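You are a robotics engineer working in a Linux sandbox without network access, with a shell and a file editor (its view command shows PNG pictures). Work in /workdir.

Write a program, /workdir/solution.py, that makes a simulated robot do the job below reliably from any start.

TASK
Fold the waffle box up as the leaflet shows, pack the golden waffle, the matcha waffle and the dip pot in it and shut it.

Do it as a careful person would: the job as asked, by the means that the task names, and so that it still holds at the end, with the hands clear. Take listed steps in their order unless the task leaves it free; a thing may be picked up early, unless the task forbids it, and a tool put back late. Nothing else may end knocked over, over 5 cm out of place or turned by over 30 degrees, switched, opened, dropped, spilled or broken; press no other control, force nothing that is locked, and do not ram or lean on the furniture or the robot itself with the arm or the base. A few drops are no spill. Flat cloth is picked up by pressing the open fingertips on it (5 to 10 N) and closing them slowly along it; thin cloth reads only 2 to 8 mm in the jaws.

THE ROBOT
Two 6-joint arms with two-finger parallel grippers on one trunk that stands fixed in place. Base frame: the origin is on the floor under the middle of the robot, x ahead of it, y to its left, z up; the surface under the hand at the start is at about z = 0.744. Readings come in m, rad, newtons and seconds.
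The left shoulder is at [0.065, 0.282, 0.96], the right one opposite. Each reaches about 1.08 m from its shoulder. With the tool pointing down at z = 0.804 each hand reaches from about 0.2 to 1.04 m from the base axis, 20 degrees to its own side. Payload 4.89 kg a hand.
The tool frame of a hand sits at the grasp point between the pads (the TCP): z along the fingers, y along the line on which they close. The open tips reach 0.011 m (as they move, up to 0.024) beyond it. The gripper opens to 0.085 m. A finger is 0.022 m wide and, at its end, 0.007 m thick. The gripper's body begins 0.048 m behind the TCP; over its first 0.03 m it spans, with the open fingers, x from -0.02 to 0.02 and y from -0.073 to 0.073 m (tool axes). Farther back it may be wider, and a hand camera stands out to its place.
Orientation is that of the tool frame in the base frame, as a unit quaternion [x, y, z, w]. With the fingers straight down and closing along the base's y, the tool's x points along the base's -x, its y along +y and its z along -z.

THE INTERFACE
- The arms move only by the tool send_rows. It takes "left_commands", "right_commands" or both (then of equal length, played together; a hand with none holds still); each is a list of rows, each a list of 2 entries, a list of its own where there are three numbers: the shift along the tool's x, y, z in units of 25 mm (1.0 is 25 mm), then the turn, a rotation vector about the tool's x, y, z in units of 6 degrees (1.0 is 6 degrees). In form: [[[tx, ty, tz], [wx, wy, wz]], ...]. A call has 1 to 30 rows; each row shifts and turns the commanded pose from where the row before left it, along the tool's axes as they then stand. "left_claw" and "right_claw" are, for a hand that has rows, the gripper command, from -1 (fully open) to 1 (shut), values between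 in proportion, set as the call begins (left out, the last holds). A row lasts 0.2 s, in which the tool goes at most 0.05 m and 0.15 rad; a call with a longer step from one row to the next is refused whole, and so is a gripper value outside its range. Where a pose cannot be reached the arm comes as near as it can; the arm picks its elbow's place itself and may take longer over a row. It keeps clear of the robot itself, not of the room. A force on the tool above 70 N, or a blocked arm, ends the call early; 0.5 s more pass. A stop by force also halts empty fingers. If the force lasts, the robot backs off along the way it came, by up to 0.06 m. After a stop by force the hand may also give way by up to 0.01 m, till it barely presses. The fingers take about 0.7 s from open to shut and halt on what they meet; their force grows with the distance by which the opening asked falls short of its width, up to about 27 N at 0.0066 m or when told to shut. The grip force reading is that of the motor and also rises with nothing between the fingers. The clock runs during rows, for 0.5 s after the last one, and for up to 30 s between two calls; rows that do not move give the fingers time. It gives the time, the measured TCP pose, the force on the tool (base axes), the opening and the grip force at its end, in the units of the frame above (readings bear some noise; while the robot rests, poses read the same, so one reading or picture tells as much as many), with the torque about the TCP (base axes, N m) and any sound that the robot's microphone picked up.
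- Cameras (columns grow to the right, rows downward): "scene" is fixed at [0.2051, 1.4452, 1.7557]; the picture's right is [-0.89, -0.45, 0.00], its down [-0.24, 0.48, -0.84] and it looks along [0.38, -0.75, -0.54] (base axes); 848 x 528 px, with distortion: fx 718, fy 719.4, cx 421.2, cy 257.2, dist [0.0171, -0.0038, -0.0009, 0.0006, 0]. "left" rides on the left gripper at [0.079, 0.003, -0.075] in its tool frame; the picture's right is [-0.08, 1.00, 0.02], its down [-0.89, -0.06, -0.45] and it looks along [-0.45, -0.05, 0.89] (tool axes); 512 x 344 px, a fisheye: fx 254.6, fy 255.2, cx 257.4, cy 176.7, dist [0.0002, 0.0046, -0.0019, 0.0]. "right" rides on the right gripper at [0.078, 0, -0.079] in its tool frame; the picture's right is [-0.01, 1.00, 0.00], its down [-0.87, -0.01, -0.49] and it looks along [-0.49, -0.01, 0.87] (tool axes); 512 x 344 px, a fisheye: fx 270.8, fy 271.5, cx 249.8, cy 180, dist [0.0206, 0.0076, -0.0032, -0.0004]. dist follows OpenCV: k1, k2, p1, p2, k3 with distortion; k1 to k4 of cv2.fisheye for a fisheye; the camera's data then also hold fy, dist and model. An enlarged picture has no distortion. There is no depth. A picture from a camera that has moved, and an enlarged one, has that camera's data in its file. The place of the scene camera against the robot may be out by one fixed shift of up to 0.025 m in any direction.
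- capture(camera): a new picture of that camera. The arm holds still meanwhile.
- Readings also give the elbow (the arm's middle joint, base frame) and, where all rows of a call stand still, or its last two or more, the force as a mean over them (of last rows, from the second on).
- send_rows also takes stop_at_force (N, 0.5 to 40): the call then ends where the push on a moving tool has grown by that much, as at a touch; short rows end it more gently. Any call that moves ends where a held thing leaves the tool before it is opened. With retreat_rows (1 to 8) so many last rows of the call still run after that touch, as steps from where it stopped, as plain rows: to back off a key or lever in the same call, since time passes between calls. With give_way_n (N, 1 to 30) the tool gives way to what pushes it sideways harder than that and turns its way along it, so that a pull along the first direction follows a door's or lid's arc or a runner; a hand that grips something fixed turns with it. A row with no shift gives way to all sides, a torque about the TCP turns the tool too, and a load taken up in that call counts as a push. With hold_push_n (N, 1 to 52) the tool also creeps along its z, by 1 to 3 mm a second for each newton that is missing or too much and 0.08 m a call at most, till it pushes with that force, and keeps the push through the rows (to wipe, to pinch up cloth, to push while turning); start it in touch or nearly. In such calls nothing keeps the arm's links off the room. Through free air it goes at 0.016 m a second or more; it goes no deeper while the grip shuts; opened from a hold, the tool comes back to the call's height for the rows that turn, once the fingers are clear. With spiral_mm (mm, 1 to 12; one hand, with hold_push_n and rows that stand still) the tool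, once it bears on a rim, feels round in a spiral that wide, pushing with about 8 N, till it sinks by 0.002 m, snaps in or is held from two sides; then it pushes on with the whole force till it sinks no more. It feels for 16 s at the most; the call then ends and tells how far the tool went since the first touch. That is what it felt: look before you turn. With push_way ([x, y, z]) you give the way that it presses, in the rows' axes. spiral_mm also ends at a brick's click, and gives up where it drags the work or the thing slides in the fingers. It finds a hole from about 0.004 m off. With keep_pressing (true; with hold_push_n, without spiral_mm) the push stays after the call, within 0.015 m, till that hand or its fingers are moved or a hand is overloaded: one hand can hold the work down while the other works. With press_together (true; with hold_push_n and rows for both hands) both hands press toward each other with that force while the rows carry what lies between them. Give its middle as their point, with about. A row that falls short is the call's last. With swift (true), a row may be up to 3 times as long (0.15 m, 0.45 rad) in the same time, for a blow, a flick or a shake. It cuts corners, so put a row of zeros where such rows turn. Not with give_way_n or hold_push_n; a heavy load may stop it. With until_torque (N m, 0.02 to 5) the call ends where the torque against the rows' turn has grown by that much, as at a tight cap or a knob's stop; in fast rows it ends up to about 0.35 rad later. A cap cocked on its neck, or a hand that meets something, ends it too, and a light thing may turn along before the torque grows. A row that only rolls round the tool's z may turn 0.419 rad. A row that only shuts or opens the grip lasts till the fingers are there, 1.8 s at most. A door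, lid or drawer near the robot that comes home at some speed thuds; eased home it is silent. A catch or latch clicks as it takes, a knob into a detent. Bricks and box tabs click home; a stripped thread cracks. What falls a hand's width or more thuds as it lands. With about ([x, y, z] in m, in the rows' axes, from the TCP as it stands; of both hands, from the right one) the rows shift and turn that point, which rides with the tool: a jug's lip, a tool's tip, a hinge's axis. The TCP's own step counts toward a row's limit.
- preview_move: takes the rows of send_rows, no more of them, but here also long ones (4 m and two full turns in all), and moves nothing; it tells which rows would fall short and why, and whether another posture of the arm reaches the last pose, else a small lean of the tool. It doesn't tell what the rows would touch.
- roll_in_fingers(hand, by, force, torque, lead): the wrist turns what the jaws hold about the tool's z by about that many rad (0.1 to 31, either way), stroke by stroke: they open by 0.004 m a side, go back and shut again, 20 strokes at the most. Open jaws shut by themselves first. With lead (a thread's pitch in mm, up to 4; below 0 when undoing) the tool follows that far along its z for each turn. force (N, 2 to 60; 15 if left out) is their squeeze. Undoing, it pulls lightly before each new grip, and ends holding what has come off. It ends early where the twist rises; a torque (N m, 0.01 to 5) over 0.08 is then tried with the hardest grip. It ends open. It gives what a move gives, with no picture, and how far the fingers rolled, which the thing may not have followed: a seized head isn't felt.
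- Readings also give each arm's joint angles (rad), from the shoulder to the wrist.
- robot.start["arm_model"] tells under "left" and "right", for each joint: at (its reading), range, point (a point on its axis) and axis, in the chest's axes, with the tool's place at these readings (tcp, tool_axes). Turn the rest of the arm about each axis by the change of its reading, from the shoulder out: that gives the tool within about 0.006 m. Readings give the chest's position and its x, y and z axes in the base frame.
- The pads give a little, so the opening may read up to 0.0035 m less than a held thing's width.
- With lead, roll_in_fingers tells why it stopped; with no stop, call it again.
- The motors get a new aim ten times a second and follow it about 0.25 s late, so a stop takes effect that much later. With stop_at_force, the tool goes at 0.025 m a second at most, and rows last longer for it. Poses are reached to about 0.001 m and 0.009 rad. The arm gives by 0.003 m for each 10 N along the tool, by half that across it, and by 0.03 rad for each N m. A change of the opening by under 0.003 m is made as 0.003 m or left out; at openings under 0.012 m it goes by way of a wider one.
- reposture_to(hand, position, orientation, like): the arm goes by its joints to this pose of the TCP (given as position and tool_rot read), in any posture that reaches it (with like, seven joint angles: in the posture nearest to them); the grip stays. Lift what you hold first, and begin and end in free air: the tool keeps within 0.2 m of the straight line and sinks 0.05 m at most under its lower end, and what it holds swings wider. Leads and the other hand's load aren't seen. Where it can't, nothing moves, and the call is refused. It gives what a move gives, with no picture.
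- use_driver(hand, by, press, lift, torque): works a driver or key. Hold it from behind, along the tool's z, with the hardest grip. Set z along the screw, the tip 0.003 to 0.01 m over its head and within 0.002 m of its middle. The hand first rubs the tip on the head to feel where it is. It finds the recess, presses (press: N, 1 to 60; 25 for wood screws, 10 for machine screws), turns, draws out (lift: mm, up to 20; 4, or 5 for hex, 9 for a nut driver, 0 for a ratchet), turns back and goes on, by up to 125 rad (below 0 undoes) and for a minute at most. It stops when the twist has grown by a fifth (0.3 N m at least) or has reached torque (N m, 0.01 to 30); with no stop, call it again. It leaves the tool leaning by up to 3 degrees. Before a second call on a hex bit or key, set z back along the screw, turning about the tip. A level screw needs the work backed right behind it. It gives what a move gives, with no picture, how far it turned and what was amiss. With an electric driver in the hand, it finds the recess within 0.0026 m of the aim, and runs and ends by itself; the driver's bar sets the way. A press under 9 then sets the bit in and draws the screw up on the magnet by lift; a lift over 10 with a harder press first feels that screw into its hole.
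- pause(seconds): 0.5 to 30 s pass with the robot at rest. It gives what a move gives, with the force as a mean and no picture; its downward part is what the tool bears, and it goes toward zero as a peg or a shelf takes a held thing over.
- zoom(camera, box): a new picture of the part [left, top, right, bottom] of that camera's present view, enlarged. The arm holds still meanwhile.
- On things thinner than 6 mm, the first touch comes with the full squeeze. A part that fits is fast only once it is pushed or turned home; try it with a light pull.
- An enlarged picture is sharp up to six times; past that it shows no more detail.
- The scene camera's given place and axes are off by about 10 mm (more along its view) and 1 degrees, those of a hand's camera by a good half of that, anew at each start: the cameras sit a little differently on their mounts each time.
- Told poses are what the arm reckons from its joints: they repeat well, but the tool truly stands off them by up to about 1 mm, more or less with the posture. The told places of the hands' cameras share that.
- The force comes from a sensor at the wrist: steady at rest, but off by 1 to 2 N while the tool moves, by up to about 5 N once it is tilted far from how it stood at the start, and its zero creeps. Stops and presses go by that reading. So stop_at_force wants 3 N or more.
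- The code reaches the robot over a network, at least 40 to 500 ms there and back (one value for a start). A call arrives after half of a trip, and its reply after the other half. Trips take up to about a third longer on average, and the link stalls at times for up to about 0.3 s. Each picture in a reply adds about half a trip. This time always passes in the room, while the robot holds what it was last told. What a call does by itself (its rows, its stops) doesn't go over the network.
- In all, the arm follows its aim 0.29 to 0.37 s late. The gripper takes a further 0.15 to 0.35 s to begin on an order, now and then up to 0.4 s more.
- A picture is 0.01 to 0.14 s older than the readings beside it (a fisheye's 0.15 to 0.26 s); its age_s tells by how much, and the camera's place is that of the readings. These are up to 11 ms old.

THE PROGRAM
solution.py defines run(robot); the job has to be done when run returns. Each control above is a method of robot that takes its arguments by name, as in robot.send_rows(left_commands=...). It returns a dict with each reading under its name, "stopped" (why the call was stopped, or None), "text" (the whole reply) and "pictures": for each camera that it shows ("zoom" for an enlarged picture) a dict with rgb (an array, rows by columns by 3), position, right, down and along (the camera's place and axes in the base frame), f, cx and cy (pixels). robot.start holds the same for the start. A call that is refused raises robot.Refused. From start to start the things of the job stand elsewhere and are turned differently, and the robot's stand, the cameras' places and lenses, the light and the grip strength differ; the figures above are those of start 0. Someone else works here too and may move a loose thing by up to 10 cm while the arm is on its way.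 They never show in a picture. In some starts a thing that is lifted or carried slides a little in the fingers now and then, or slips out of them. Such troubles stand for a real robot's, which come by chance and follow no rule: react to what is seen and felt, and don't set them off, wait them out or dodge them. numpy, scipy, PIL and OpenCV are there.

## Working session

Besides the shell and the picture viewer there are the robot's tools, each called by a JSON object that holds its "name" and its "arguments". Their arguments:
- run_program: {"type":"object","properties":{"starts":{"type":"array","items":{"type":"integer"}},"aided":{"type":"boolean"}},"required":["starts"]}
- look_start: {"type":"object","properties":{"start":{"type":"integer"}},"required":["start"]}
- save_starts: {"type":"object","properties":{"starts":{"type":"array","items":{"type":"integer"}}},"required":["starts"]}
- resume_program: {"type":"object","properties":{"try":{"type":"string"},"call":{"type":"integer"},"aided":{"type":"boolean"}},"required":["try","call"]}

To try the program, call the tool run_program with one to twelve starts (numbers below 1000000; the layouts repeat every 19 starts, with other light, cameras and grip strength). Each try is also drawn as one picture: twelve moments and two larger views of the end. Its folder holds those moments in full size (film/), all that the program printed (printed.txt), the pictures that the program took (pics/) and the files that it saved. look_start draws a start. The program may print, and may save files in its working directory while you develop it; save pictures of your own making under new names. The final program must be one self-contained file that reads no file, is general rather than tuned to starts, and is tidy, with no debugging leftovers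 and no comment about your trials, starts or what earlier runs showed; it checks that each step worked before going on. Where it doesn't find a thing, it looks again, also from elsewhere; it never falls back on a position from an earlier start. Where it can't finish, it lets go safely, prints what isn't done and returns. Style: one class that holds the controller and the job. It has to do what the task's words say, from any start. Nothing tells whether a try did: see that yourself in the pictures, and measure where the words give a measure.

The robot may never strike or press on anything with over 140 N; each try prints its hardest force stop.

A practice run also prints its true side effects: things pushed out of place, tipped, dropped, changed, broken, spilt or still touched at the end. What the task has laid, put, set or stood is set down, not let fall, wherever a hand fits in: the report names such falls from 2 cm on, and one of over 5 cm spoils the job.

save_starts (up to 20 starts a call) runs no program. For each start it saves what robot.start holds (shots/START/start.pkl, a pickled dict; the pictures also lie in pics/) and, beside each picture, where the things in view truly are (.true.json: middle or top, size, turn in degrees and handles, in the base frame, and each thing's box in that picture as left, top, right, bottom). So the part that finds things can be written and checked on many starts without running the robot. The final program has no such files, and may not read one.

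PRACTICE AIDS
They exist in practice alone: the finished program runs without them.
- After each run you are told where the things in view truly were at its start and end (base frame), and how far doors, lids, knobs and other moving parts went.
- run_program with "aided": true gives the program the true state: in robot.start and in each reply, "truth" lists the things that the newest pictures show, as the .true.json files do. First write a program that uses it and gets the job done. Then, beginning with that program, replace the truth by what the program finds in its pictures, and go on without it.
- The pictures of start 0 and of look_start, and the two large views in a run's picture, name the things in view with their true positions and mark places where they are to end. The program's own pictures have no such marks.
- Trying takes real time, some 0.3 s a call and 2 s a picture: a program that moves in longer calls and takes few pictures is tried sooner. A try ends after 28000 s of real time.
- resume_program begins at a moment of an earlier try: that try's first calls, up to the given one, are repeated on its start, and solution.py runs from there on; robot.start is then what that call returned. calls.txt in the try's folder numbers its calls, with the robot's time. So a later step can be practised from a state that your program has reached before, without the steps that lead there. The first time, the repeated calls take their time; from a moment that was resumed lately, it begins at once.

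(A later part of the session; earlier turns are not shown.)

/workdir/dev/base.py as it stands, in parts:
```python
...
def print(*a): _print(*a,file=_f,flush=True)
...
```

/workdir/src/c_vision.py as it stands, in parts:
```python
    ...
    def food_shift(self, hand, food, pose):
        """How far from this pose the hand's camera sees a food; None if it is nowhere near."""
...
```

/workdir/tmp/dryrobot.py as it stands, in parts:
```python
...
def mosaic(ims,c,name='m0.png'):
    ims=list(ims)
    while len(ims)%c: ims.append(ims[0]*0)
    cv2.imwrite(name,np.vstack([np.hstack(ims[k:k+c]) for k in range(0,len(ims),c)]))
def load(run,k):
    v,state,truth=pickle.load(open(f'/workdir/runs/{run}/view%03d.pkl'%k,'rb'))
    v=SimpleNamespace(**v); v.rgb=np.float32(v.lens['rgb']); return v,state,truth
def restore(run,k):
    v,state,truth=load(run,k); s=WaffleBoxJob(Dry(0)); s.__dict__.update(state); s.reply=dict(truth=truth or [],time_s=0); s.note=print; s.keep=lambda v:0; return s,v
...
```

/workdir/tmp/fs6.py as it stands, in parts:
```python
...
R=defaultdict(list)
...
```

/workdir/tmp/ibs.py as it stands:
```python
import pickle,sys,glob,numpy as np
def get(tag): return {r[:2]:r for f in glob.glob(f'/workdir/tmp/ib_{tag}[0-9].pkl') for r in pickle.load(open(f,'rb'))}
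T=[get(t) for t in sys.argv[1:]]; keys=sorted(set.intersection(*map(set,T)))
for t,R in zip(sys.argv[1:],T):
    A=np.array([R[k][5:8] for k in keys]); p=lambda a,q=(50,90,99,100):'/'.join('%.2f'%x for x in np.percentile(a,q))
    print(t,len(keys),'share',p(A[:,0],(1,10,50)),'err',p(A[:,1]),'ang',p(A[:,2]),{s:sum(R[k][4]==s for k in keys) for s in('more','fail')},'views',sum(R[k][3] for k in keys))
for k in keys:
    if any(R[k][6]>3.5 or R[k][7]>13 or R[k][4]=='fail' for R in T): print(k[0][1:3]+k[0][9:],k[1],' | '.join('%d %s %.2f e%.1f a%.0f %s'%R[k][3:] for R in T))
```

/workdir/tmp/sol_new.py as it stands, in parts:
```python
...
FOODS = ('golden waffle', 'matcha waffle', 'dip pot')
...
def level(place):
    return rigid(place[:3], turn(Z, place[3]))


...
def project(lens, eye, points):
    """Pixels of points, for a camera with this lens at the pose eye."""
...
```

```bash
cd /workdir && cat src/b_motion.py
```

```text
    # ------------------------------------------------------------------ moving

    def pose(self, hand):
        rotation = Rotation.from_quat(self.reply[hand + '_tool_rot']).as_matrix()
        return rigid(1000 * np.array(self.reply[hand + '_position']), rotation)

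    def width(self, hand):
        return 1000 * self.reply[hand + '_gripper_width']

    def force(self, hand):
        """The force on the tool since it was last in free air, in the box's axes."""
        return (self.reply[hand + '_ft_force'] - self.tare[hand]) @ self.box[:3, :3]

    def spot(self, hand, spot=TIP):
        """Where a spot of the tool is, in the box frame."""
        return apply(inv(self.box) @ self.pose(hand), spot)

    def move(self, paths, step=40, grip=None, wait=1, **options):
        """Take the hands together through their lists of poses. Returns why they stopped, if so."""
        self.grip.update(grip or {})
        tracks = {hand: [self.aim[hand]] for hand in paths}
        for goals in zip(*paths.values()):
            legs = [inv(track[-1]) @ goal for track, goal in zip(tracks.values(), goals)]
            legs = [(leg[:3, 3], Rotation.from_matrix(leg[:3, :3]).as_rotvec()) for leg in legs]
            count = 1 + int(max(max(norm(shift) / step, norm(spin) / 0.14) for shift, spin in legs))
            for track, (shift, spin) in zip(tracks.values(), legs):
                track += [track[-1] @ rigid(shift * t, Rotation.from_rotvec(spin * t).as_matrix())
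                          for t in np.arange(1, count + 1) / count]
        for track in tracks.values():
            track += track[-1:] * wait
        for first in range(0, len(track) - 1, 30):
            call = dict(options)
            for hand in tracks:
                part = tracks[hand][first:first + 31]
                rows = [inv(a) @ b for a, b in zip(part, part[1:])]
                call[hand + '_commands'] = [
                    [np.round(row[:3, 3] / 25, 7).tolist(),
                     np.round(Rotation.from_matrix(row[:3, :3]).as_rotvec(degrees=True) / 6, 7).tolist()]
                    for row in rows]
                if first == 0 and hand in (grip or {}):
                    call[hand + '_claw'] = float(np.clip(1 - 2 * grip[hand] / OPEN, -1, 1))
            try:
                self.reply = self.robot.send_rows(**call)
            except self.robot.Refused as refusal:
                return str(refusal)
            self.clicks += self.reply['text'].partition('heard:')[2].partition('\n')[0].count('click')
            self.heard_log()  #dbg
            stopped = self.reply['stopped'] or ('out of reach' if 'short by' in self.reply['text'] else None)
            for hand in tracks:
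                self.aim[hand] = self.pose(hand) if stopped else tracks[hand][first:first + 31][-1]
            if stopped:
                self.keep_holding(paths)
                if 'left the tool' not in stopped:
                    return stopped
                done = first + np.argmin([norm(pose - self.aim[hand]) for pose in track[first:first + 31]])
                return self.move({hand: track[done:] for hand, track in tracks.items()}, step, grip, 0, **options)
        return None

    def keep_holding(self, moving):
        """A stop also ends the push of the hand that holds the box down; take that up again."""
        if self.holder and self.holder.hand not in moving:
            hand = self.holder.hand
            if self.force(hand)[2] < self.holder.hold.force / 2:
                goal, self.aim[hand] = self.aim[hand], self.pose(hand)
                self.move({hand: [goal]}, step=4)

    def run_path(self, hand, path, width=None, **options):
        """Take one hand through poses in the box frame."""
        grip = None if width is None else {hand: width}
        stopped = self.move({hand: [self.box @ pose for pose in path]}, grip=grip, **options)
        if stopped:
            raise RuntimeError(f'the {hand} arm stopped: {stopped}')

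    def nudge(self, hand, shift, **options):
        self.run_path(hand, [rigid(shift) @ inv(self.box) @ self.aim[hand]], **options)

    def set_grip(self, hand, width):
        self.move({hand: [self.aim[hand]]}, grip={hand: width}, wait=2 if abs(width - self.grip[hand]) < 30 else 4)

    def pause(self, seconds):
        self.reply = self.robot.pause(seconds=seconds)

    def leaflet_sheet(self):
        """The pose of the leaflet's middle, with x up the sheet and z out of its face."""
        return level(self.leaflet) @ rigid(0, turn(Y, -LEAFLET_SLOPE)) @ rigid(X * LEAFLET_LENGTH / 2)

    def room_blocks(self):
        """Table, leaflet, counter and its shelf; until these are found, all as low as the leaflet."""
        if self.leaflet is None:
            return [(rigid((1300, 0, self.place[2])), vec(1000, 3000, LEAFLET_LENGTH * sin(LEAFLET_SLOPE)))]
        return [(rigid((0, 0, self.place[2] - 500)), vec(3000, 3000, 500)),
                (self.leaflet_sheet(), vec(LEAFLET_LENGTH, LEAFLET_WIDTH, 0) / 2 + 6),
                (level(self.corner) @ rigid((0, -500, 0)), vec(3000, 500, 370)),
                (level(self.corner) @ rigid((0, -500, 350)), vec(3000, 612, 28))]

    def card_blocks(self, **changes):
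        poses = panel_poses(self.box, {**self.angles, **changes})
        return [(poses[name] @ rigid((panel.corners.min(0) + panel.corners.max(0)) / 2),
                 np.ptp(panel.corners, axis=0) / 2 + 1.5 * Z) for name, panel in PANELS.items()]

    def food_blocks(self):
        """The foods, but for the one that is being worked on."""
        return [(frame @ level(food.place) @ rigid(Z * food.size[2] / 2), food.size / 2)
                for frame, foods in ((np.eye(4), self.foods), (self.box, self.packed))
                for name, food in foods.items() if name != self.subject]

    def shape(self, hand):
        return arm_shape(hand, self.pose(hand), self.width(hand))

    @staticmethod
    def clearance(shape, blocks, other=None, skip=0):
        """Room to spare at each pose of an arm, not counting its first balls (skip)."""
        gaps = (block_gaps(shape.centres[:, skip:], blocks) - shape.radii[skip:]).min(1)
        if other is not None:
            gaps = np.minimum(gaps, 0.6 * arm_gaps(shape, other))
        return np.minimum(gaps, shape.spare)

    def route(self, hand, goal, width):
        """Poses on a free way to the goal, with any food kept level, and the most by which they lack clearance."""
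        start, end, rest = stances(hand, np.array([self.aim[hand], goal, self.rest_pose(hand)]))
        blocks = self.room_blocks() + self.card_blocks() + self.food_blocks()
        other = self.shape(OTHER[hand])
        random, spread = np.random.default_rng(self.retries), vec(60, 60, 40, 0.25, 0.25, 0, 30)

        def raised(stance, height):
            return np.r_[stance[:2], max(stance[2], self.place[2] + height), stance[3:]]

        def ways():
            for height in (0, 120, 180, 250, 320):
                yield start, raised(start, height), raised(end, height), end
                for aside, share in product((0, 50, 100, 150) if self.carried else (), (0.75, 0.5, 0.25)):
                    via = start + share * (end - start) + np.r_[turn(Z, self.corner[3]) @ X * aside, 0, 0, 0, 0]
                    yield start, raised(via, height), raised(end, height), end
            for _ in range(100):
                via = random.normal(random.dirichlet((1, 1, 1)) @ np.array([start, end, rest]), spread)
                heights = random.uniform(60, 280, 3)
                yield start, raised(start, heights[0]), raised(via, heights[1]), raised(end, heights[2]), end
            for _ in range(200):
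                k = random.integers(1, len(best.way) - 1)
                yield *best.way[:k], raised(random.normal(best.way[k], spread / 3), 60), *best.way[k + 1:]

        best = None
        for way in ways():
            rows = [start]
            for a, b in zip(way, way[1:]):
                steps = norm(b[:3] - a[:3]) / 38, norm(b[3:6] - a[3:6]) / 0.12, abs(b[6] - a[6]) / 7
                if max(steps) > 0:
                    rows += [*np.linspace(a, b, int(max(steps)) + 2)[1:], b]
            poses, load = stance_poses(hand, np.array(rows)), []
            if self.carried:
                held, half = self.carried.pose, np.ptp(self.carried.size[:2]) / 2
                load = [(*apply(held, vec((-half, 0, 12), (half, 0, 12))), 30, 3)]
                poses[:, :3, :3] = [turn(Z, yaw) @ held[:3, :3].T for yaw in heading((poses @ held)[:, :3, 0])]
            gaps = self.clearance(arm_shape(hand, poses, width, load), blocks, other)
            count = np.arange(len(gaps))
            wanted = np.minimum(15, np.minimum(gaps[0] + 2 * count, gaps[-1] + 2 * count[::-1]))
            lack = norm(np.maximum(wanted - gaps, 0), 8)
            if self.carried and apply(inv(level(self.corner)), poses[:, :3, 3])[:, 0].min() < 25:
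                lack += 5
            if best is None or lack < best.lack:
                best = SimpleNamespace(way=way, poses=poses, lack=lack)
            if lack < 2:
                break
        return best.poses, best.lack

    def travel(self, hand, goal, width=None):
        """Go through free air to a pose in the base frame."""
        width = self.grip[hand] if width is None else width
        if width < self.grip[hand]:
            self.set_grip(hand, width)
        poses, lack = self.route(hand, goal, width)
        self.note('travel', hand, len(poses), 'lack %.1f' % lack) if lack > 2 else 0  #dbg
        if lack > 11:
            raise RuntimeError(f'the {hand} arm has no free way')
        stopped = self.move({hand: poses}, grip={hand: width}, wait=2)
        if stopped:
            raise RuntimeError(f'the {hand} arm stopped: {stopped}')
        miss = self.pose(hand) - goal
        if norm(miss[:3, 3]) > 1.5 or norm(miss[:3, :3]) > 0.018:
            self.note('resync', hand, miss[:3, 3], '%.3f' % norm(miss[:3, :3]))  #dbg
            self.aim[hand] = self.pose(hand)
            self.move({hand: [goal]}, wait=2)
        self.tare[hand] = np.array(self.reply[hand + '_ft_force'])

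    def rest_pose(self, hand):
        """A pose near the arm's base, swung as far from the box as the room allows."""
        base = ARM_BASE * MIRROR[hand]
        poses = []
        for swing in range(50 if hand == 'left' or self.corner is not None else 0, -30, -10):
            rotation = turn(Z, heading(self.place[:3] - base) - swing * MIRROR[hand][1])
            poses.append(rigid(base + rotation @ vec(420, 0, REST_HEIGHT - base[2]), rotation @ DOWN))
        gaps = self.clearance(arm_shape(hand, poses, OPEN), self.room_blocks())
        return poses[np.argmax(np.minimum(gaps, 60))]

    def park(self, hand):
        goal = self.rest_pose(hand)
        if norm(self.aim[hand][:3, 3] - goal[:3, 3]) > 30:
            self.travel(hand, goal)
```

```bash
cd /workdir && grep -n "PACKING_SPAN =\|POT_HEIGHT\|WAFFLE_HEIGHT =" src/a_model.py; for d in runs/06[78]_*; do grep -q ' 68 [lr] at' $d/log.txt || continue; echo "${d:5} $(grep -E '   at \[' $d/log.txt | sed 's/.*\[ *//; s/  */ /g' | awk '{printf "(%.0f %.0f) ",$1,$2}') W $(grep -E ' packed ' $d/log.txt | sed 's/.*\[ *//; s/\]//' | awk '{printf "%s/%s ",$2,$3}' ) $(grep -oE 'LLW=[0-9.]+' $d/log.txt | tail -3 | paste -sd' ') $(grep -oE 'RLW=[0-9.]+' $d/log.txt | tail -3| paste -sd' ')"; done; grep -E ' packed |pushed' runs/068_start101/log.txt | sed 's/  */ /g' | cut -c1-160
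```

```text
29:POT_HEIGHT, WAFFLE_HEIGHT = 24.0, 21.0
30:RIM_HEIGHTS = dict(zip(FOODS, (8.0, 8.0, POT_HEIGHT)))  # where each food is widest
31:PACKING_SPAN = 80.0  # the lid's wings come down this far to either side of the box's middle
067_start100 (18 1) (54 2) (-24 0) (2 2) (-48 5)  W 49/19 49/19 49/19 49/19 46/25  LLW=162.3 LLW=96.7 LLW=95.8 RLW=58.8 RLW=158.4 RLW=88.8
067_start102 (20 6) (56 6) (-21 2) (3 3) (-42 4)  W 50/19 50/19 50/19 50/19 44/23  LLW=161.6 LLW=96.7 LLW=95.6 RLW=161.2 RLW=160.4 RLW=95.6
067_start105 (-21 4) (-55 5) (22 2) (-7 4) (46 2)  W 46/21 46/21 46/21 46/21 50/22  LLW=161.9 LLW=159.7 LLW=89 RLW=161.2 RLW=96.4 RLW=95.6
067_start106 (21 4) (55 4) (-25 -1) (7 -1) (-42 2)  W 45/20 45/20 45/20 45/20 49/24  LLW=161.1 LLW=96 LLW=95.1 RLW=160.8 RLW=160.1 RLW=89.7
067_start107 (-20 1) (-60 2) (21 1) (-12 2) (40 1)  W 46/19 46/19 46/19 46/19 47/22  LLW=59.3 LLW=159.2 LLW=91.1 RLW=157.9 RLW=160.2 RLW=91.3
067_start109 (19 2) (52 2) (-26 1) (2 1) (-58 2)  W 52/21 52/21 52/21 52/21 50/25  LLW=161.7 LLW=96.2 LLW=93.7 RLW=58.6 RLW=159.1 RLW=90.2
067_start110 (-19 -4) (-56 -3) (24 8) (-8 8) (43 2)  W 44/21 44/21 44/21 44/21 46/23  LLW=59.5 LLW=159.4 LLW=90.7 RLW=163.8 RLW=97.9 RLW=96.4
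067_start112 (21 2) (57 4) (-23 4) (7 4) (-45 4)  W 48/20 48/20 48/20 48/20 45/22  LLW=159.2 LLW=94.8 LLW=93.5 RLW=159.5 RLW=95 RLW=93.6
067_start113 (19 1) (54 2) (-22 4) (5 5) (-53 2)  W 48/19 48/19 48/19 48/19 50/23  LLW=163.2 LLW=97.4 LLW=95.8 RLW=59.7 RLW=158.2 RLW=94.4
067_start97 (17 -1) (56 0) (-23 2) (9 1) (-36 4)  W 47/19 47/19 47/19 47/19 48/23  LLW=160.3 LLW=95.5 LLW=94.8 RLW=161.1 RLW=158.2 RLW=87.8
068_start101 (21 6) (54 7) (-22 1) (5 1) (-64 1)  W 48/22 48/22 48/22 48/22 51/26  LLW=93.9 LLW=90 LLW=88 RLW=157.3 RLW=159.6 RLW=88.9
068_start104 (20 1) (56 1) (-24 -4) (5 -3) (-46 4)  W 49/21 49/21 49/21 49/21 50/23  LLW=161.5 LLW=96.5 LLW=94.2 RLW=59.7 RLW=159.8 RLW=90.1
068_start106 (20 -4) (55 -4) (-25 -1) (10 -0) (-38 2)  W 45/20 45/20 45/20 45/20 49/24  LLW=160.4 LLW=95.9 LLW=94.9 RLW=156.6 RLW=160.5 RLW=89
068_start114 (22 4) (53 3) (-22 3) (7 3) (-44 2)  W 47/19 47/19 47/19 47/19 46/24  LLW=160.3 LLW=95.3 LLW=94 RLW=158.7 RLW=160.6 RLW=88.3
068_start117 (20 2) (55 3) (-23 2) (4 2) (-45 1)  W 50/19 50/19 50/19 50/19 50/24  LLW=159.2 LLW=161.8 LLW=91.2 RLW=58.9 RLW=159.8 RLW=90.4
068_start120 (20 3) (55 3) (-21 0) (7 0) (-50 7)  W 48/22 48/22 48/22 48/22 51/26  LLW=58.7 LLW=161.2 LLW=96.1 RLW=161.1 RLW=160.3 RLW=89.5
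068_start127 (-20 1) (-52 1) (23 3) (-1 4) (50 -1)  W 52/20 52/20 52/20 52/20 44/25  LLW=59.3 LLW=159.8 LLW=90.6 RLW=162.9 RLW=97 RLW=96.2
068_start130 (19 4) (54 6) (-24 3) (1 4) (-49 2)  W 51/22 51/22 51/22 51/22 50/25  LLW=163.5 LLW=97.8 LLW=97.1 RLW=59 RLW=158.7 RLW=88.8
068_start99 (-20 -0) (-52 -0) (22 4) (0 4) (48 -0)  W 51/22 51/22 51/22 51/22 49/26  LLW=160.9 LLW=160 LLW=88.7 RLW=160.9 RLW=95.8 RLW=94.6
1476 packed [104.6 48.5 21. ] g: true-est [-0.8 -0.1 0.2] yaw -0 t0 [102 48 22]
1518 pushed l at [18.9 6.6 5.5] err [ 0.5 1. -0.1] F [ 0.4 0.5 -0.7] w40.4 true-est [-0.4 -1.9 -0.3] yaw -0.0 t0
1542 packed [104.7 48.7 21. ] g: true-est [-0.3 1.4 0.2] yaw -0 t0 [102 48 22]
1693 packed [100.4 47.9 21. ] m: true-est [-0.4 -0.1 0.2] yaw 1 t0 [102 48 22]
1738 pushed l at [-29.9 1.7 4.9] err [ 0.3 1.2 -0.7] F [0.1 0. 0. ] w40.4 true-est [-0.8 -2.1 -0.3] yaw 0.0 t0
1762 packed [100.4 47.9 21. ] m: true-est [0. 0.4 0.2] yaw 1 t0 [102 48 22]
1903 packed [49.8 49.8 24. ] d: true-est [0.4 0. 0.2] yaw 72 t0 [51 51 26]
```

```bash
cd /workdir && for r in 068_start101 067_start109 067_start97 068_start106 067_start102; do echo "== $r"; awk '/STEP pack dip pot/{f=1} /STEP raise_lid/{f=0} f' runs/$r/log.txt | grep -v ' view \| box \|resync' | sed 's/  */ /g; s/\[ /[/g; s/ \]/]/g' | cut -c1-140; done; sed -n 1,60p src/a_model.py
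```

```text
== 068_start101
1762 STEP pack dip pot
1772 found [49.8 49.8 24.] d: true-est [-0.2 0.6 0.2] yaw 71 t0 [51 51 26]
1772 direct right 40 pick 43 put 45
1778 food_shift [5. -1. 0.] 0.88 d: true-est [-0.2 0.6 0.2] yaw 71 t0 [51 51 26]
1846 touch at 48.9, squeeze 0.0, 1.8 N
1856 food_shift [17. 1. 0.] 0.82 d: true-est [-0.7 -0.1 -1.6] yaw 71 t0 [51 51 26]
1903 packed [49.8 49.8 24.] d: true-est [0.4 0. 0.2] yaw 72 t0 [51 51 26]
1903 at [-64.1 0.6 3. -181.]
== 067_start109
1830 STEP pack dip pot
1844 found [50.4 50.4 24.] d: true-est [0.5 0.2 -0.9] yaw -29 t0 [50 50 25]
1844 direct right 41 pick 43 put 43
1851 food_shift [-2. 2. 0.] 0.80 d: true-est [0.2 -0.5 -0.9] yaw 61 t0 [50 50 25]
1931 touch at 48.6, squeeze 0.0, 2.5 N
1943 food_shift [-3. 1. 0.] 0.43 d: true-est [0.8 -0.5 0.3] yaw 61 t1 [50 50 25]
1990 packed [49.1 49.1 24.] d: true-est [0.2 0.3 -0.9] yaw -29 t0 [50 50 25]
1990 at [-58. 2. 3. 89.5]
== 067_start97
1892 STEP pack dip pot
1909 found [47.2 47.2 24.] d: true-est [-0.7 -0.5 0.1] yaw 39 t0 [48 48 23]
1909 direct right 23 pick 37 put 45
1917 food_shift [-2. -1. 0.] 1.00 d: true-est [0.1 0.9 0.1] yaw 84 t0 [48 48 23]
1958 touch at 46.9, squeeze 0.0, 1.0 N
1971 food_shift [-6. -3. 0.] 1.00 d: true-est [-2.1 0.1 -0.4] yaw 84 t0 [48 48 23]
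1989 >> ["stopped in row 12 (right hand): the force on the tool changed by as much as was asked; the commanded pose now lies on the row's li
2017 packed [46.8 46.8 24.] d: true-est [-1. -0.1 0.1] yaw -51 t0 [48 48 23]
2017 at [-36.4 4.4 3. 134.8]
== 068_start106
1917 STEP pack dip pot
1933 found [49. 49. 24.] d: true-est [-1.4 0. -0.3] yaw 22 t0 [49 49 24]
1933 direct right 17 pick 31 put 45
1938 food_shift [1. -2. 0.] 0.98 d: true-est [-1.4 0.4 -0.3] yaw 6 t0 [49 49 24]
2006 touch at 47.5, squeeze 0.0, 2.0 N
2020 food_shift [0. 0. 0.] 1.00 d: true-est [-1.5 0.1 -2.9] yaw 7 t0 [49 49 24]
2064 packed [47.9 47.9 24.] d: true-est [0.4 -0.4 -0.3] yaw -85 t0 [49 49 24]
2064 at [-38.2 1.7 3. 91.]
== 067_start102
2049 STEP pack dip pot
2055 found [44.1 44.1 24.] d: true-est [-0.7 -0.2 0.8] yaw 42 t0 [44 44 23]
2055 direct left 21 pick 39 put 45
2062 food_shift [-4. 2. 0.] 0.86 d: true-est [-0.6 0.3 0.8] yaw -3 t0 [44 44 23]
2111 touch at 43.5, squeeze 0.0, 2.0 N
2125 food_shift [-4. -5. 0.] 0.94 d: true-est [0.5 -0.3 -1.3] yaw -3 t1 [44 44 23]
2167 packed [44.1 44.1 24.] d: true-est [-0.7 0.2 0.8] yaw -69 t0 [44 44 23]
2167 at [-42.1 4.4 3. 65.]
"""Fold a card waffle box, pack two waffles and a dip pot in it and shut it.

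Lengths are in mm, angles in degrees and forces in N. Poses are 4 x 4 matrices. A place is
(x, y, z, yaw). The box frame has its origin on the table under the middle of the box's floor,
with y toward the lid and z up.
"""
from contextlib import suppress
from itertools import product
from types import SimpleNamespace

import cv2
import numpy as np
from numpy.linalg import inv, norm
from scipy.optimize import least_squares
from scipy.spatial.transform import Rotation

X, Y, Z = np.eye(3)
DOWN = np.diag([-1.0, 1.0, -1.0])
HANDS = ('left', 'right')
OTHER = {'left': 'right', 'right': 'left'}
MIRROR = {'left': np.array([1.0, -1.0, 1.0]), 'right': np.ones(3)}
ARM_BASE = np.array([60.0, -420.0, 960.0])  # of the right arm; the left one is its mirror image
TIP = np.array([0.0, 0.0, 24.2])  # middle of the shut fingertips, in the tool frame
OPEN = 85.0
TABLE_GUESS = 744.0
REST_HEIGHT = 1160.0  # a hand at this height is above the leaflet and the counter
LEAFLET_WIDTH, LEAFLET_LENGTH, LEAFLET_SLOPE = 420.0, 304.0, 60.0
FOODS = ('golden waffle', 'matcha waffle', 'dip pot')
POT_HEIGHT, WAFFLE_HEIGHT = 24.0, 21.0
RIM_HEIGHTS = dict(zip(FOODS, (8.0, 8.0, POT_HEIGHT)))  # where each food is widest
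PACKING_SPAN = 80.0  # the lid's wings come down this far to either side of the box's middle
FRONT, BACK = ('front wall', 'wall top', 'inner wall'), ('back wall', 'lid', 'flap')
ROLLED = (89.5, 81, 98)  # the front's angles once its tabs are home
# Where a finger may hold the box down, and how hard.
ON_FLOOR = SimpleNamespace(spots=np.array([*product((-25, 0, 25), (-35, 0, 35), (3,))]), force=50)
ON_LID = SimpleNamespace(spots=np.array([*product((-25, 0, 25), (175, 200, 220), (3,))]), force=50)
ON_WALL = SimpleNamespace(spots=np.array([*product((-50, 0, 50), (-75,), (56.5,))]), force=20)
GRIPS = np.array([*product(range(0, 51, 10), (0, -4, 4), (0, 180))])  # lean, cant and roll of a hand on a food
FLAT_FOCUS, FLAT_MIDDLE = 200, np.array([300, 200])  # pixels, of a hand's view without distortion


def cos(angle):
    return np.cos(np.radians(angle))


def sin(angle):
    return np.sin(np.radians(angle))


def vec(*values):
    return np.array(values, float)


def unit(v):
    return v / norm(v, axis=-1, keepdims=True)


def heading(v):
    return np.degrees(np.arctan2(v[..., 1], v[..., 0]))
```

```bash
cd /workdir && cat tmp/fs6.py; cat > tmp/fs7.py <<'EOF'
exec(open('/workdir/tmp/dryrobot.py').read())
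import glob,re
if not os.path.exists('fs7.pkl'):
    items=[]
    for d in sorted(glob.glob('/workdir/runs/06[3-9]_*')+glob.glob('/workdir/runs/07*')):
        run=d.split('/')[-1]; L=open(d+'/log.txt').read().split('\n')
        for a,b in zip(L,L[1:]):
            if ' view ' in a and (' food_shift ' in b or 'has moved' in b and 'box' not in b):
                k=int(a.split()[2]); s,v=restore(run,k); name=s.subject
                if name not in FOODS or name not in s.foods or not s.truth(name): continue
                f=s.foods[name]; t=s.truth(name)
                pose=v.told@inv(s.mount[v.camera])@s.carried.pose if s.carried else level(f.place)
                items.append((run,k,name,bool(s.carried),pose,np.r_[t['centre'][:2],t['foot_top_z'][0]]*1e3-pose[:3,3]))
    pickle.dump(items,open('fs7.pkl','wb'))
items=pickle.load(open('fs7.pkl','rb')); R=[]; ims=[]
for run,k,name,held,pose,true in items:
    s,v=restore(run,k); s.note=lambda *a:0; s.view=lambda h:v
    sh=s.food_shift(v.camera,s.foods[name],pose)
    e=99 if sh is None else norm((sh-true)[:2]); R.append((name,held,e,norm(true[:2])))
    if (e>float(sys.argv[1]) and norm(true)<25) or (sh is not None and norm(true)>25):
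        print(run[1:3]+run[9:],k,name[0],'held'*held,None if sh is None else sh[:2],true)
        c=project(v.lens,v.eye,pose[None,:3,3]+15*Z)[0]; ims.append(cv2.getRectSubPix(np.uint8(v.rgb[...,::-1]),(240,200),tuple(map(float,c))))
for n,h in product(FOODS,(False,True)):
    A=np.array([r[2:] for r in R if r[:2]==(n,h) and r[3]<25]); print(n,'held'*h,len(A),'err',np.percentile(A[:,0],[50,90,100]),'true',np.percentile(A[:,1],[50,90,97,100]))
if ims: mosaic(ims[:15],5,'sheet.png')
EOF
OMP_NUM_THREADS=1 python3 tmp/fs7.py 6
```

```text
exec(open('/workdir/tmp/dryrobot.py').read())
from collections import defaultdict
R=defaultdict(list)
for run,k,c,sh in pickle.load(open('fsitems.pkl','rb')):
    s,v=restore(run,k); name=[n for n in FOODS if n[0]==c][0]; t=s.truth(name)
    if not t: continue
    s.view=lambda h:v; notes=[]; s.note=lambda *a:notes.append(a[-1])
    f=SimpleNamespace(name=name,size=np.array(t['size'])*1e3+(c!='d')*2)
    pose=level(vec(*np.array(t['centre'][:2])*1e3,t['foot_top_z'][0]*1e3,t['yaw']))
    for off in ((0,0,0),(12,0,0),(0,45,0)):
        p=pose@rigid(off); r=s.food_shift('right',f,p)
        R[c,bool(s.carried),off].append(-1 if r is None else round(norm(r)) if off[1] else round(norm(r+(p-pose)[:3,3])))
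        if not any(off): R[c,bool(s.carried),'lvl'].append(round(-100*notes[-1]) if notes else 99)
for k in sorted(R,key=str): print(k,{int(a):int(b) for a,b in zip(*np.unique(R[k],return_counts=True))})
6698 74 d held [-7.  2.] [-1.   0.2 -2.6]
67105 71 d held None [-0.2 -0.5  1.5]
67107 66 d held [-10.   1.] [-1.   0.5 -1.9]
67110 71 d held [-7. -1.] [-1.  -0.1 -0.4]
6797 77 d held [-6. -3.] [ 1.8  1.  -0.4]
68101 73 d held [17.  1.] [ 0.7  0.  -1.6]
68114 73 d held None [ 0.7 -0.3  0.8]
68120 72 d held [6. 1.] [-0.3  2.1  2.4]
6899 74 d held None [0.7 0.4 0.9]
golden waffle  35 err [1.1 2.3 2.7] true [0.9 2.1 2.2 3.3]
golden waffle held 35 err [2.  4.7 5.3] true [0.8 2.4 3.1 3.8]
matcha waffle  36 err [1.  2.1 2.7] true [0.9 1.6 2.3 2.7]
matcha waffle held 34 err [1.5 3.9 5.5] true [1.  1.8 2.4 2.4]
dip pot  33 err [2.5 3.8 4.9] true [0.7 1.2 1.3 1.4]
dip pot held 25 err [ 5.  65.9 99. ] true [1.  2.1 2.1 2.1]
```

View /workdir/tmp/sheet.png

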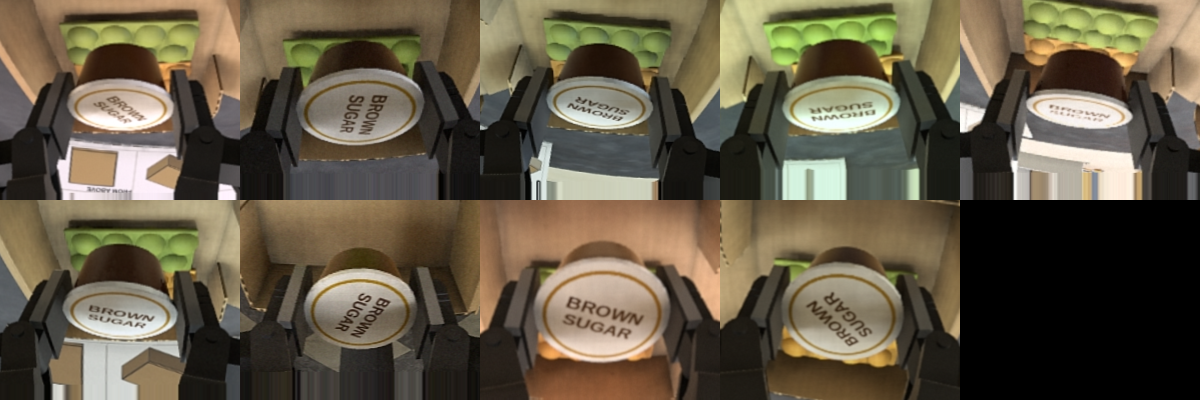

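```bash
cd /workdir && grep -B7 -A12 TROUBLE runs/068_start99/log.txt | grep -v ' view ' | sed 's/  */ /g; s/\[ /[/g; s/ \]/]/g' | cut -c1-150; echo; grep -B6 -A1 TROUBLE runs/068_start106/log.txt | sed 's/  */ /g; s/\[ /[/g; s/ \]/]/g' | cut -c1-200; grep -h 'ear 90' runs/068*/log.txt | sed 's/.*F \[//; s/\].*//' | awk '{print int(sqrt($1*$1+$2*$2+$3*$3))}' | sort -n | uniq -c | paste -sd' ' | sed 's/  */ /g'; python3 tmp/ibs.py old new | head -2
```

```text
476 box 0.52 0.52 0.52 true-est [0.6 1.8 -0.6] yaw 0.1 t0 LBE 86/86
476 CHECK left back ear LS=89.9
476 STEP fold_ear right back ear
476 team right room 25 cost 1 hold 0
476 press l at [0.3 9.8 8.7] err [-3.6 -1.1 21.8] F [1.7 -0.1 48.4] w0.0 true-est [0.6 1.8 -0.6] yaw 0.1 t0
496 >> ["stopped in row 8 (right hand): the force on the tool changed by as much as was asked; the commanded pose now lies on the row's line, as far a
498 TROUBLE the right arm stopped: stopped in row 8 (right hand): the force on the tool changed by as much as was asked; the commanded pose now lies o
498 STEP fold_ear right back ear
505 resync right [-1.1 -1.1 0.7] 0.009
516 resync left [-0.2 -0.7 -2.2] 0.006
517 box 0.46 0.46 0.46 true-est [0.2 0.7 -0.6] yaw -0.0 t0 RBE 25/25
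524 box 0.53 0.54 0.53 true-est [0.4 0.9 -0.6] yaw 0.0 t0 RBE 24/25
524 team right room 25 cost 1 hold 1
545 press l at [-25.6 -26.5 7.2] err [-5. -2.2 23.5] F [0. 0.7 49.3] w0.0 RBE=24.7 true-est [0.4 -0.1 -0.6] yaw 0.0 t0
553 box 0.53 0.53 0.53 true-est [0.6 0.9 -0.6] yaw -0.0 t0 
561 resync right [1.6 0.4 -0.3] 0.008

132 fit_box share 0.82 n 4621 [760.3 197.5 733.3 11.7] true-est [-0.4 -0.4 0.2] yaw 0.3 t0 
132 foods g: true-est [0.6 1.2 -0.3] yaw -1 t0 [95 45 20] m: true-est [1.7 0.7 -0.3] yaw 0 t0 [95 45 20] d: true-est [-5.4 1.8 -0.3] yaw 22 t0 [49 49 24]
132 STEP fold_up left side
132 team right room 25 cost 0 hold 1
155 press l at [21. -8.4 7.4] err [6.3 -0.1 23.9] F [-1.2 0.5 49.3] w0.0 true-est [-0.4 -0.4 0.2] yaw 0.3 t0
164 >> ['right hand out of reach, approached as far as the arm can: row 2 (row 2: the arm would meet the other arm; short by 0.035 m and 0.122 rad)']
164 TROUBLE the right arm stopped: out of reach
164 STEP fold_up left side
 12 0 25 1 11 2
old 364 share 0.45/0.55/0.69 err 0.89/2.00/3.73/10.18 ang 1.41/4.44/12.28/80.22 {'more': 26, 'fail': 0} views 498
new 364 share 0.45/0.56/0.69 err 0.90/2.05/3.55/4.39 ang 1.49/4.44/14.86/80.22 {'more': 29, 'fail': 0} views 495
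```

```bash
cd /workdir && sed -n 60,328p src/a_model.py
```

```text
def wrap(angle, period=360):
    return (angle + period / 2) % period - period / 2


def turn(axis, angle):
    return cv2.Rodrigues(axis * (np.radians(angle) / norm(axis)))[0]


def rigid(position, rotation=np.eye(3)):
    pose = np.eye(4)
    pose[:3, :3], pose[:3, 3] = rotation, position
    return pose


def level(place):
    return rigid(place[:3], turn(Z, place[3]))


def apply(pose, points):
    return points @ pose[:3, :3].T + pose[:3, 3]


def tool(point, rotation, spot=TIP):
    """The tool pose that puts this spot of the tool at the point."""
    return rigid(point - rotation @ spot, rotation)


def tip_length(width):
    """How far the fingertips reach beyond the TCP at this opening."""
    return np.sqrt(57.5 ** 2 - (width / 2 - 5.7) ** 2) - 33


def fingertip(point, normal, rotation):
    """The pose in which the shut fingers just touch a face with this normal, over the point."""
    return tool(point + normal * (abs(normal @ rotation[:, :2]) @ (11, 7)), rotation)


def working_spot(way, width):
    """The lowest point of the shut fingers' middle, or of the outer pad when they are open."""
    return np.r_[np.clip(-20 * way.grip[2, :2], -1, 1) * (11, 7), tip_length(width)] + way.grip[0] * width / 2


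def stroke(way, rows, width=0):
    """Tool poses for rows of (distance outside a crease, height, outward tilt of the hand)."""
    return [way.frame @ tool(vec(out, 0, up), turn(Y, tilt) @ way.grip, working_spot(way, width))
            for out, up, tilt in rows]


def chain(*links):
    """(distance outside a crease, height) at the end of links of (length, angle) from it."""
    return sum((length * vec(cos(angle), sin(angle)) for length, angle in links), vec(0, 1.5))


def lifting(depth, angle, preload=4.5):
    """The stroke row that keeps a pad pressed on the edge of a panel of this depth, at this angle."""
    radius = depth - np.interp(angle, (55, 80, 105), (preload, 4.5, 10))
    return *chain((radius, angle), (1.5, angle - 90), (np.interp(angle, (0, 90), (0.8, 1.3)), -90)), 6


def scooping(lengths, bends):
    """Stroke rows that keep a fingertip under the end of a chain of panels as it bends through these angles."""
    steps = np.cumsum(np.concatenate([np.linspace(a, b, 7) for a, b in zip(bends, bends[1:])]), axis=1)
    return [(*chain(*zip(lengths, angles), (1.5, angles[-1] - 90)), 55) for angles in steps]


def blank_panels():
    """Each panel's parent and its outline on the flat blank; the first edge is its crease.

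    The floor and the back wall both take their angles from the table, about the crease between them.
    From a floor that is tipped up, the back wall may slope down to a lid that lies flat.
    """
    def both(*half):
        return [(-half[0][0], half[0][1]), *half, *[(-x, y) for x, y in half[:0:-1]]]

    panels = {
        'floor': (None, both((91.5, 76.5), (91.5, -76.5))),
        'front wall': ('floor', both((92.6, -76.5), (92.6, -129.6))),
        'wall top': ('front wall', both((92.6, -129.6), (92.6, -136.3))),
        'inner wall': ('wall top', both((88.5, -136.3), (85.5, -187.7), (67, -187.7), (65, -190.8),
                                        (36, -190.8), (34, -187.7))),
        'back wall': (None, both((91, 76.5), (91, 129.7))),
        'lid': ('back wall', both((86.8, 129.7), (86.8, 272.6))),
        'flap': ('lid', both((81.3, 272.6), (69.8, 316.5))),
    }
    side = [(91.5, -73.3), (91.5, 73.3), (143.5, 73.3), (143.5, -73.3)]
    ear = [(94.2, 73.3), (142, 73.3), (142, 113.5), (132.2, 133.2), (94.2, 133.2)]
    wing = [(86.8, 265.3), (86.8, 136), (95, 137.5), (104.3, 143.2), (113, 152.8), (122, 166.5),
            (130.8, 184.5), (130.8, 248)]
    for word, sx in (('left', -1), ('right', 1)):
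        panels[word + ' side'] = ('floor', side * vec(sx, 1))
        panels[word + ' front ear'] = (word + ' side', ear * vec(sx, -1))
        panels[word + ' back ear'] = (word + ' side', ear * vec(sx, 1))
        panels[word + ' wing'] = ('lid', wing * vec(sx, 1))
    made = {}
    for name, (parent, outline) in panels.items():
        corners = np.c_[outline, np.full(len(outline), 1.5)]
        out = unit(np.cross(corners[1] - corners[0], Z))
        sense = np.sign((corners.mean(0) - corners[0]) @ out)
        rim, normals = [], []
        for a, b in zip(corners, np.roll(corners, -1, 0)):
            count = int(norm(b - a) / 4.5)
            rim += [a + (b - a) * (k + 0.5) / count for k in range(count)]
            normals += [-sense * unit(np.cross(b - a, Z))] * count
        mask = cv2.fillPoly(np.zeros((700, 700), np.uint8), [np.int32(corners[:, :2] + 350.5)], 1)
        made[name] = SimpleNamespace(parent=parent, corners=corners, hinge=corners[:2].mean(0),
                                     out=sense * out, axis=sense * np.cross(out, Z), rim=np.array(rim),
                                     normals=np.array(normals), mask=mask > 0)
    for panel in made.values():
        panel.cut = np.all([norm(panel.rim - a, axis=1) + norm(panel.rim - b, axis=1) > norm(a - b) + 1e-6
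                            for a, b, *_ in (other.corners for other in made.values())], 0)
    return made


PANELS = blank_panels()
HOLDS = [tool(0, turn(Z, bearing) @ turn(Y, tilt) @ turn(Z, roll) @ DOWN, TIP - 11 * cos(roll) * X)
         for bearing, tilt, roll in product(range(0, 360, 30), (20, 30, 40, 50), (0, 180))]


def panel_poses(box, angles):
    """What takes each panel from the flat blank to where it is at these fold angles."""
    sag = min(0, max(angles.get('back wall', 0), -angles.get('floor', 0)))
    poses = {None: box @ rigid(-53.2 * sin(sag) * Z)}
    for name, panel in PANELS.items():
        rotation = turn(panel.axis, angles.get(name, 0) - sag * (name == 'lid'))
        poses[name] = poses[panel.parent] @ tool(panel.hinge, rotation, panel.hinge)
    del poses[None]
    return poses


def wrist_axes(position, z):
    """Wrist centre, outward and sideways axes of the arm's plane, and the last link's axis."""
    wrist = position - 242 * z
    v = wrist - ARM_BASE
    pan = heading(v) - np.degrees(np.arcsin(134 / np.maximum(norm(v[:, :2], axis=1), 135)))
    out = np.c_[cos(pan), sin(pan), 0 * pan]
    side = np.cross(Z, out)
    return wrist, out, side, unit(np.cross(z, side))


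def stances(hand, poses):
    """Poses as (position, direction of the fingers, roll of the last joint)."""
    x, z, position = (poses[:, :3, k] * MIRROR[hand] for k in (0, 2, 3))
    back = -wrist_axes(position, z)[3]
    roll = np.degrees(np.arctan2((np.cross(back, x) * z).sum(1), (back * x).sum(1)))
    return np.c_[poses[:, :3, 3], poses[:, :3, 2], roll]


def stance_poses(hand, rows):
    z, roll = unit(rows[:, 3:6]) * MIRROR[hand], rows[:, 6:]
    back = -wrist_axes(rows[:, :3] * MIRROR[hand], z)[3]
    x, z = (back * cos(roll) + np.cross(z, back) * sin(roll)) * MIRROR[hand], z * MIRROR[hand]
    poses = np.tile(np.eye(4), (len(rows), 1, 1))
    poses[:, :3] = np.stack([x, np.cross(z, x), z, rows[:, :3]], 2)
    return poses


def arm_shape(hand, poses, width, load=()):
    """Balls round the arm at each pose (the fingers' first), and what it has to spare in reach."""
    poses = np.reshape(poses, (-1, 4, 4))
    z, position = (poses[:, :3, k] * MIRROR[hand] for k in (2, 3))
    wrist, out, side, link = wrist_axes(position, z)
    knuckle = wrist - 100 * link
    cuff = knuckle - 127 * side
    far, high = ((cuff - ARM_BASE) * out).sum(1), cuff[:, 2] - ARM_BASE[2]
    span = np.hypot(far, high)
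    rise = np.arctan2(high, far) + np.arccos(np.clip((26961 + span ** 2) / (850 * span), -1, 1))
    elbow = ARM_BASE + 425 * (np.cos(rise)[:, None] * out + np.sin(rise)[:, None] * Z) + 7 * side
    tip, half = tip_length(width), width / 2
    gripper = [((0, s * (half + 4), tip - 8), (0, s * (half + 12), tip - 36), 12, 3) for s in (-1, 1)]
    gripper += [((0, s * (half + 17), tip - 53), (0, s * (47 + half / 4), tip - 90), 17, 3) for s in (-1, 1)]
    gripper += [((0, -17, -80), (0, 17, -80), 29, 2), ((-40, 0, -112), (-40, 0, -95), 21, 2),
                ((0, 0, -112), (0, 0, -130), 40, 2), ((55, 0, -112), (82, 0, -99), 20, 2), *load]
    arm = [(position - 155 * z, wrist - 28 * z, 42, 5), (wrist + 10 * link, knuckle - 28 * link, 43, 5),
           (knuckle, cuff - 35 * side, 43, 6), (cuff, elbow, 43, 11), (elbow, elbow + 160 * side, 70, 3),
           (elbow + 131 * side, ARM_BASE + 150 * side, 60, 8)]
    local = np.concatenate([np.linspace(a, b, n) for a, b, _, n in gripper])
    centres = [local @ poses[:, :3, :3].transpose(0, 2, 1) + poses[:, None, :3, 3]]
    centres += [np.linspace(a, b, n, axis=1) * MIRROR[hand] for a, b, _, n in arm]
    radii = np.concatenate([[radius] * n for _, _, radius, n in gripper + arm])
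    spare = np.minimum(np.minimum(810 - span, span - 200), 2 * (172 - abs(stances(hand, poses)[:, 6])))
    return SimpleNamespace(centres=np.concatenate(centres, 1), radii=radii, spare=spare)


def arm_gaps(shape, other):
    """The least distance from each pose of one arm to any pose of the other."""
    a, b = shape.centres, other.centres.reshape(-1, 3)
    squares = (a * a).sum(2)[..., None] + (b * b).sum(1) - 2 * a @ b.T
    gaps = np.sqrt(np.maximum(squares, 0)) - np.tile(other.radii, len(other.centres))
    return (gaps.min(2) - shape.radii).min(1)


def block_gaps(points, blocks):
    """The distance of each point from the nearest block, given as (pose, half sizes)."""
    gaps = np.full(points.shape[:-1], 1e3)
    for pose, half in blocks:
        beyond = abs((points - pose[:3, 3]) @ pose[:3, :3]) - half
        gaps = np.minimum(gaps, norm(np.maximum(beyond, 0), axis=-1) + np.minimum(beyond.max(-1), 0))
    return gaps


def project(lens, eye, points):
    """Pixels of points, for a camera with this lens at the pose eye."""
    x, y, z = np.moveaxis((points - eye[:3, 3]) @ eye[:3, :3], -1, 0)
    k = lens.get('dist')
    if lens.get('model') == 'fisheye':
        radius = np.hypot(x, y) + 1e-9
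        theta = np.minimum(np.arctan2(radius, z), 1.4)
        scale = theta * np.polyval([k[3], k[2], k[1], k[0], 1], theta ** 2) / radius
        u, v = x * scale, y * scale
    else:
        u, v = (np.clip(c / np.maximum(z, 1), -1.5, 1.5) for c in (x, y))
        if k is not None:
            r2 = u * u + v * v
            scale = np.polyval([k[4], k[1], k[0], 1], r2)
            u, v = (u * scale + 2 * k[2] * u * v + k[3] * (r2 + 2 * u * u),
                    v * scale + 2 * k[3] * u * v + k[2] * (r2 + 2 * v * v))
    return np.stack([lens['f'] * u + lens['cx'], lens.get('fy', lens['f']) * v + lens['cy']], -1)


def flat_pixels(points):
    """Pixels without distortion of points in a camera's frame."""
    return FLAT_FOCUS * points[:, :2] / np.maximum(points[:, 2:], 10) + FLAT_MIDDLE


def sample(image, pixels):
    """The image's values between its pixels."""
    grid = np.float32(pixels).reshape(-1, pixels.shape[-2], 2)
    values = cv2.remap(image, grid, None, cv2.INTER_LINEAR, borderMode=cv2.BORDER_REPLICATE)
    return values.reshape(pixels.shape[:-1] + image.shape[2:])


class WaffleBoxJob:
    """The controller and the job. A step that goes wrong raises RuntimeError."""

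    def __init__(self, robot):
        self.robot = robot
        self.reply = robot.start
        self.aim = {hand: self.pose(hand) for hand in HANDS}
        self.grip = {hand: self.width(hand) for hand in HANDS}
        self.tare = {hand: np.zeros(3) for hand in HANDS}
        self.lens, self.mount = {}, {}
        self.trim = {camera: np.eye(4) for camera in HANDS + ('scene',)}
        self.place = vec(0, 0, TABLE_GUESS, 0)
        self.angles = dict.fromkeys(PANELS, 0)
        self.corner = None  # the table's front right corner, with x into the table
        self.leaflet = None  # the middle of the leaflet's lower edge, with x to its back
        self.foods = {}  # those on the table, with their places in the base frame
        self.packed = {}  # those in the box, with their places in its frame
        self.clicks = 0  # how many tabs were heard to go home
        self.carried = None  # the size of the food in the moving hand, and its pose in the tool frame
        self.subject = None  # what the present step works on
        self.retries = 0  # how often the present step has gone wrong
        self.holder = None  # the hand that holds the box down, and the spots that it stands among

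    @property
    def box(self):
        return level(self.place)

    @property
    def far(self):
        """1 if the box's x axis points away from the robot, with the lid on the left; else -1."""
        return np.sign(self.box[:2, 0] @ self.place[:2])

    @property
    def near(self):
        """Which side of the box is nearer to the robot."""
        return 'left' if self.far > 0 else 'right'
```

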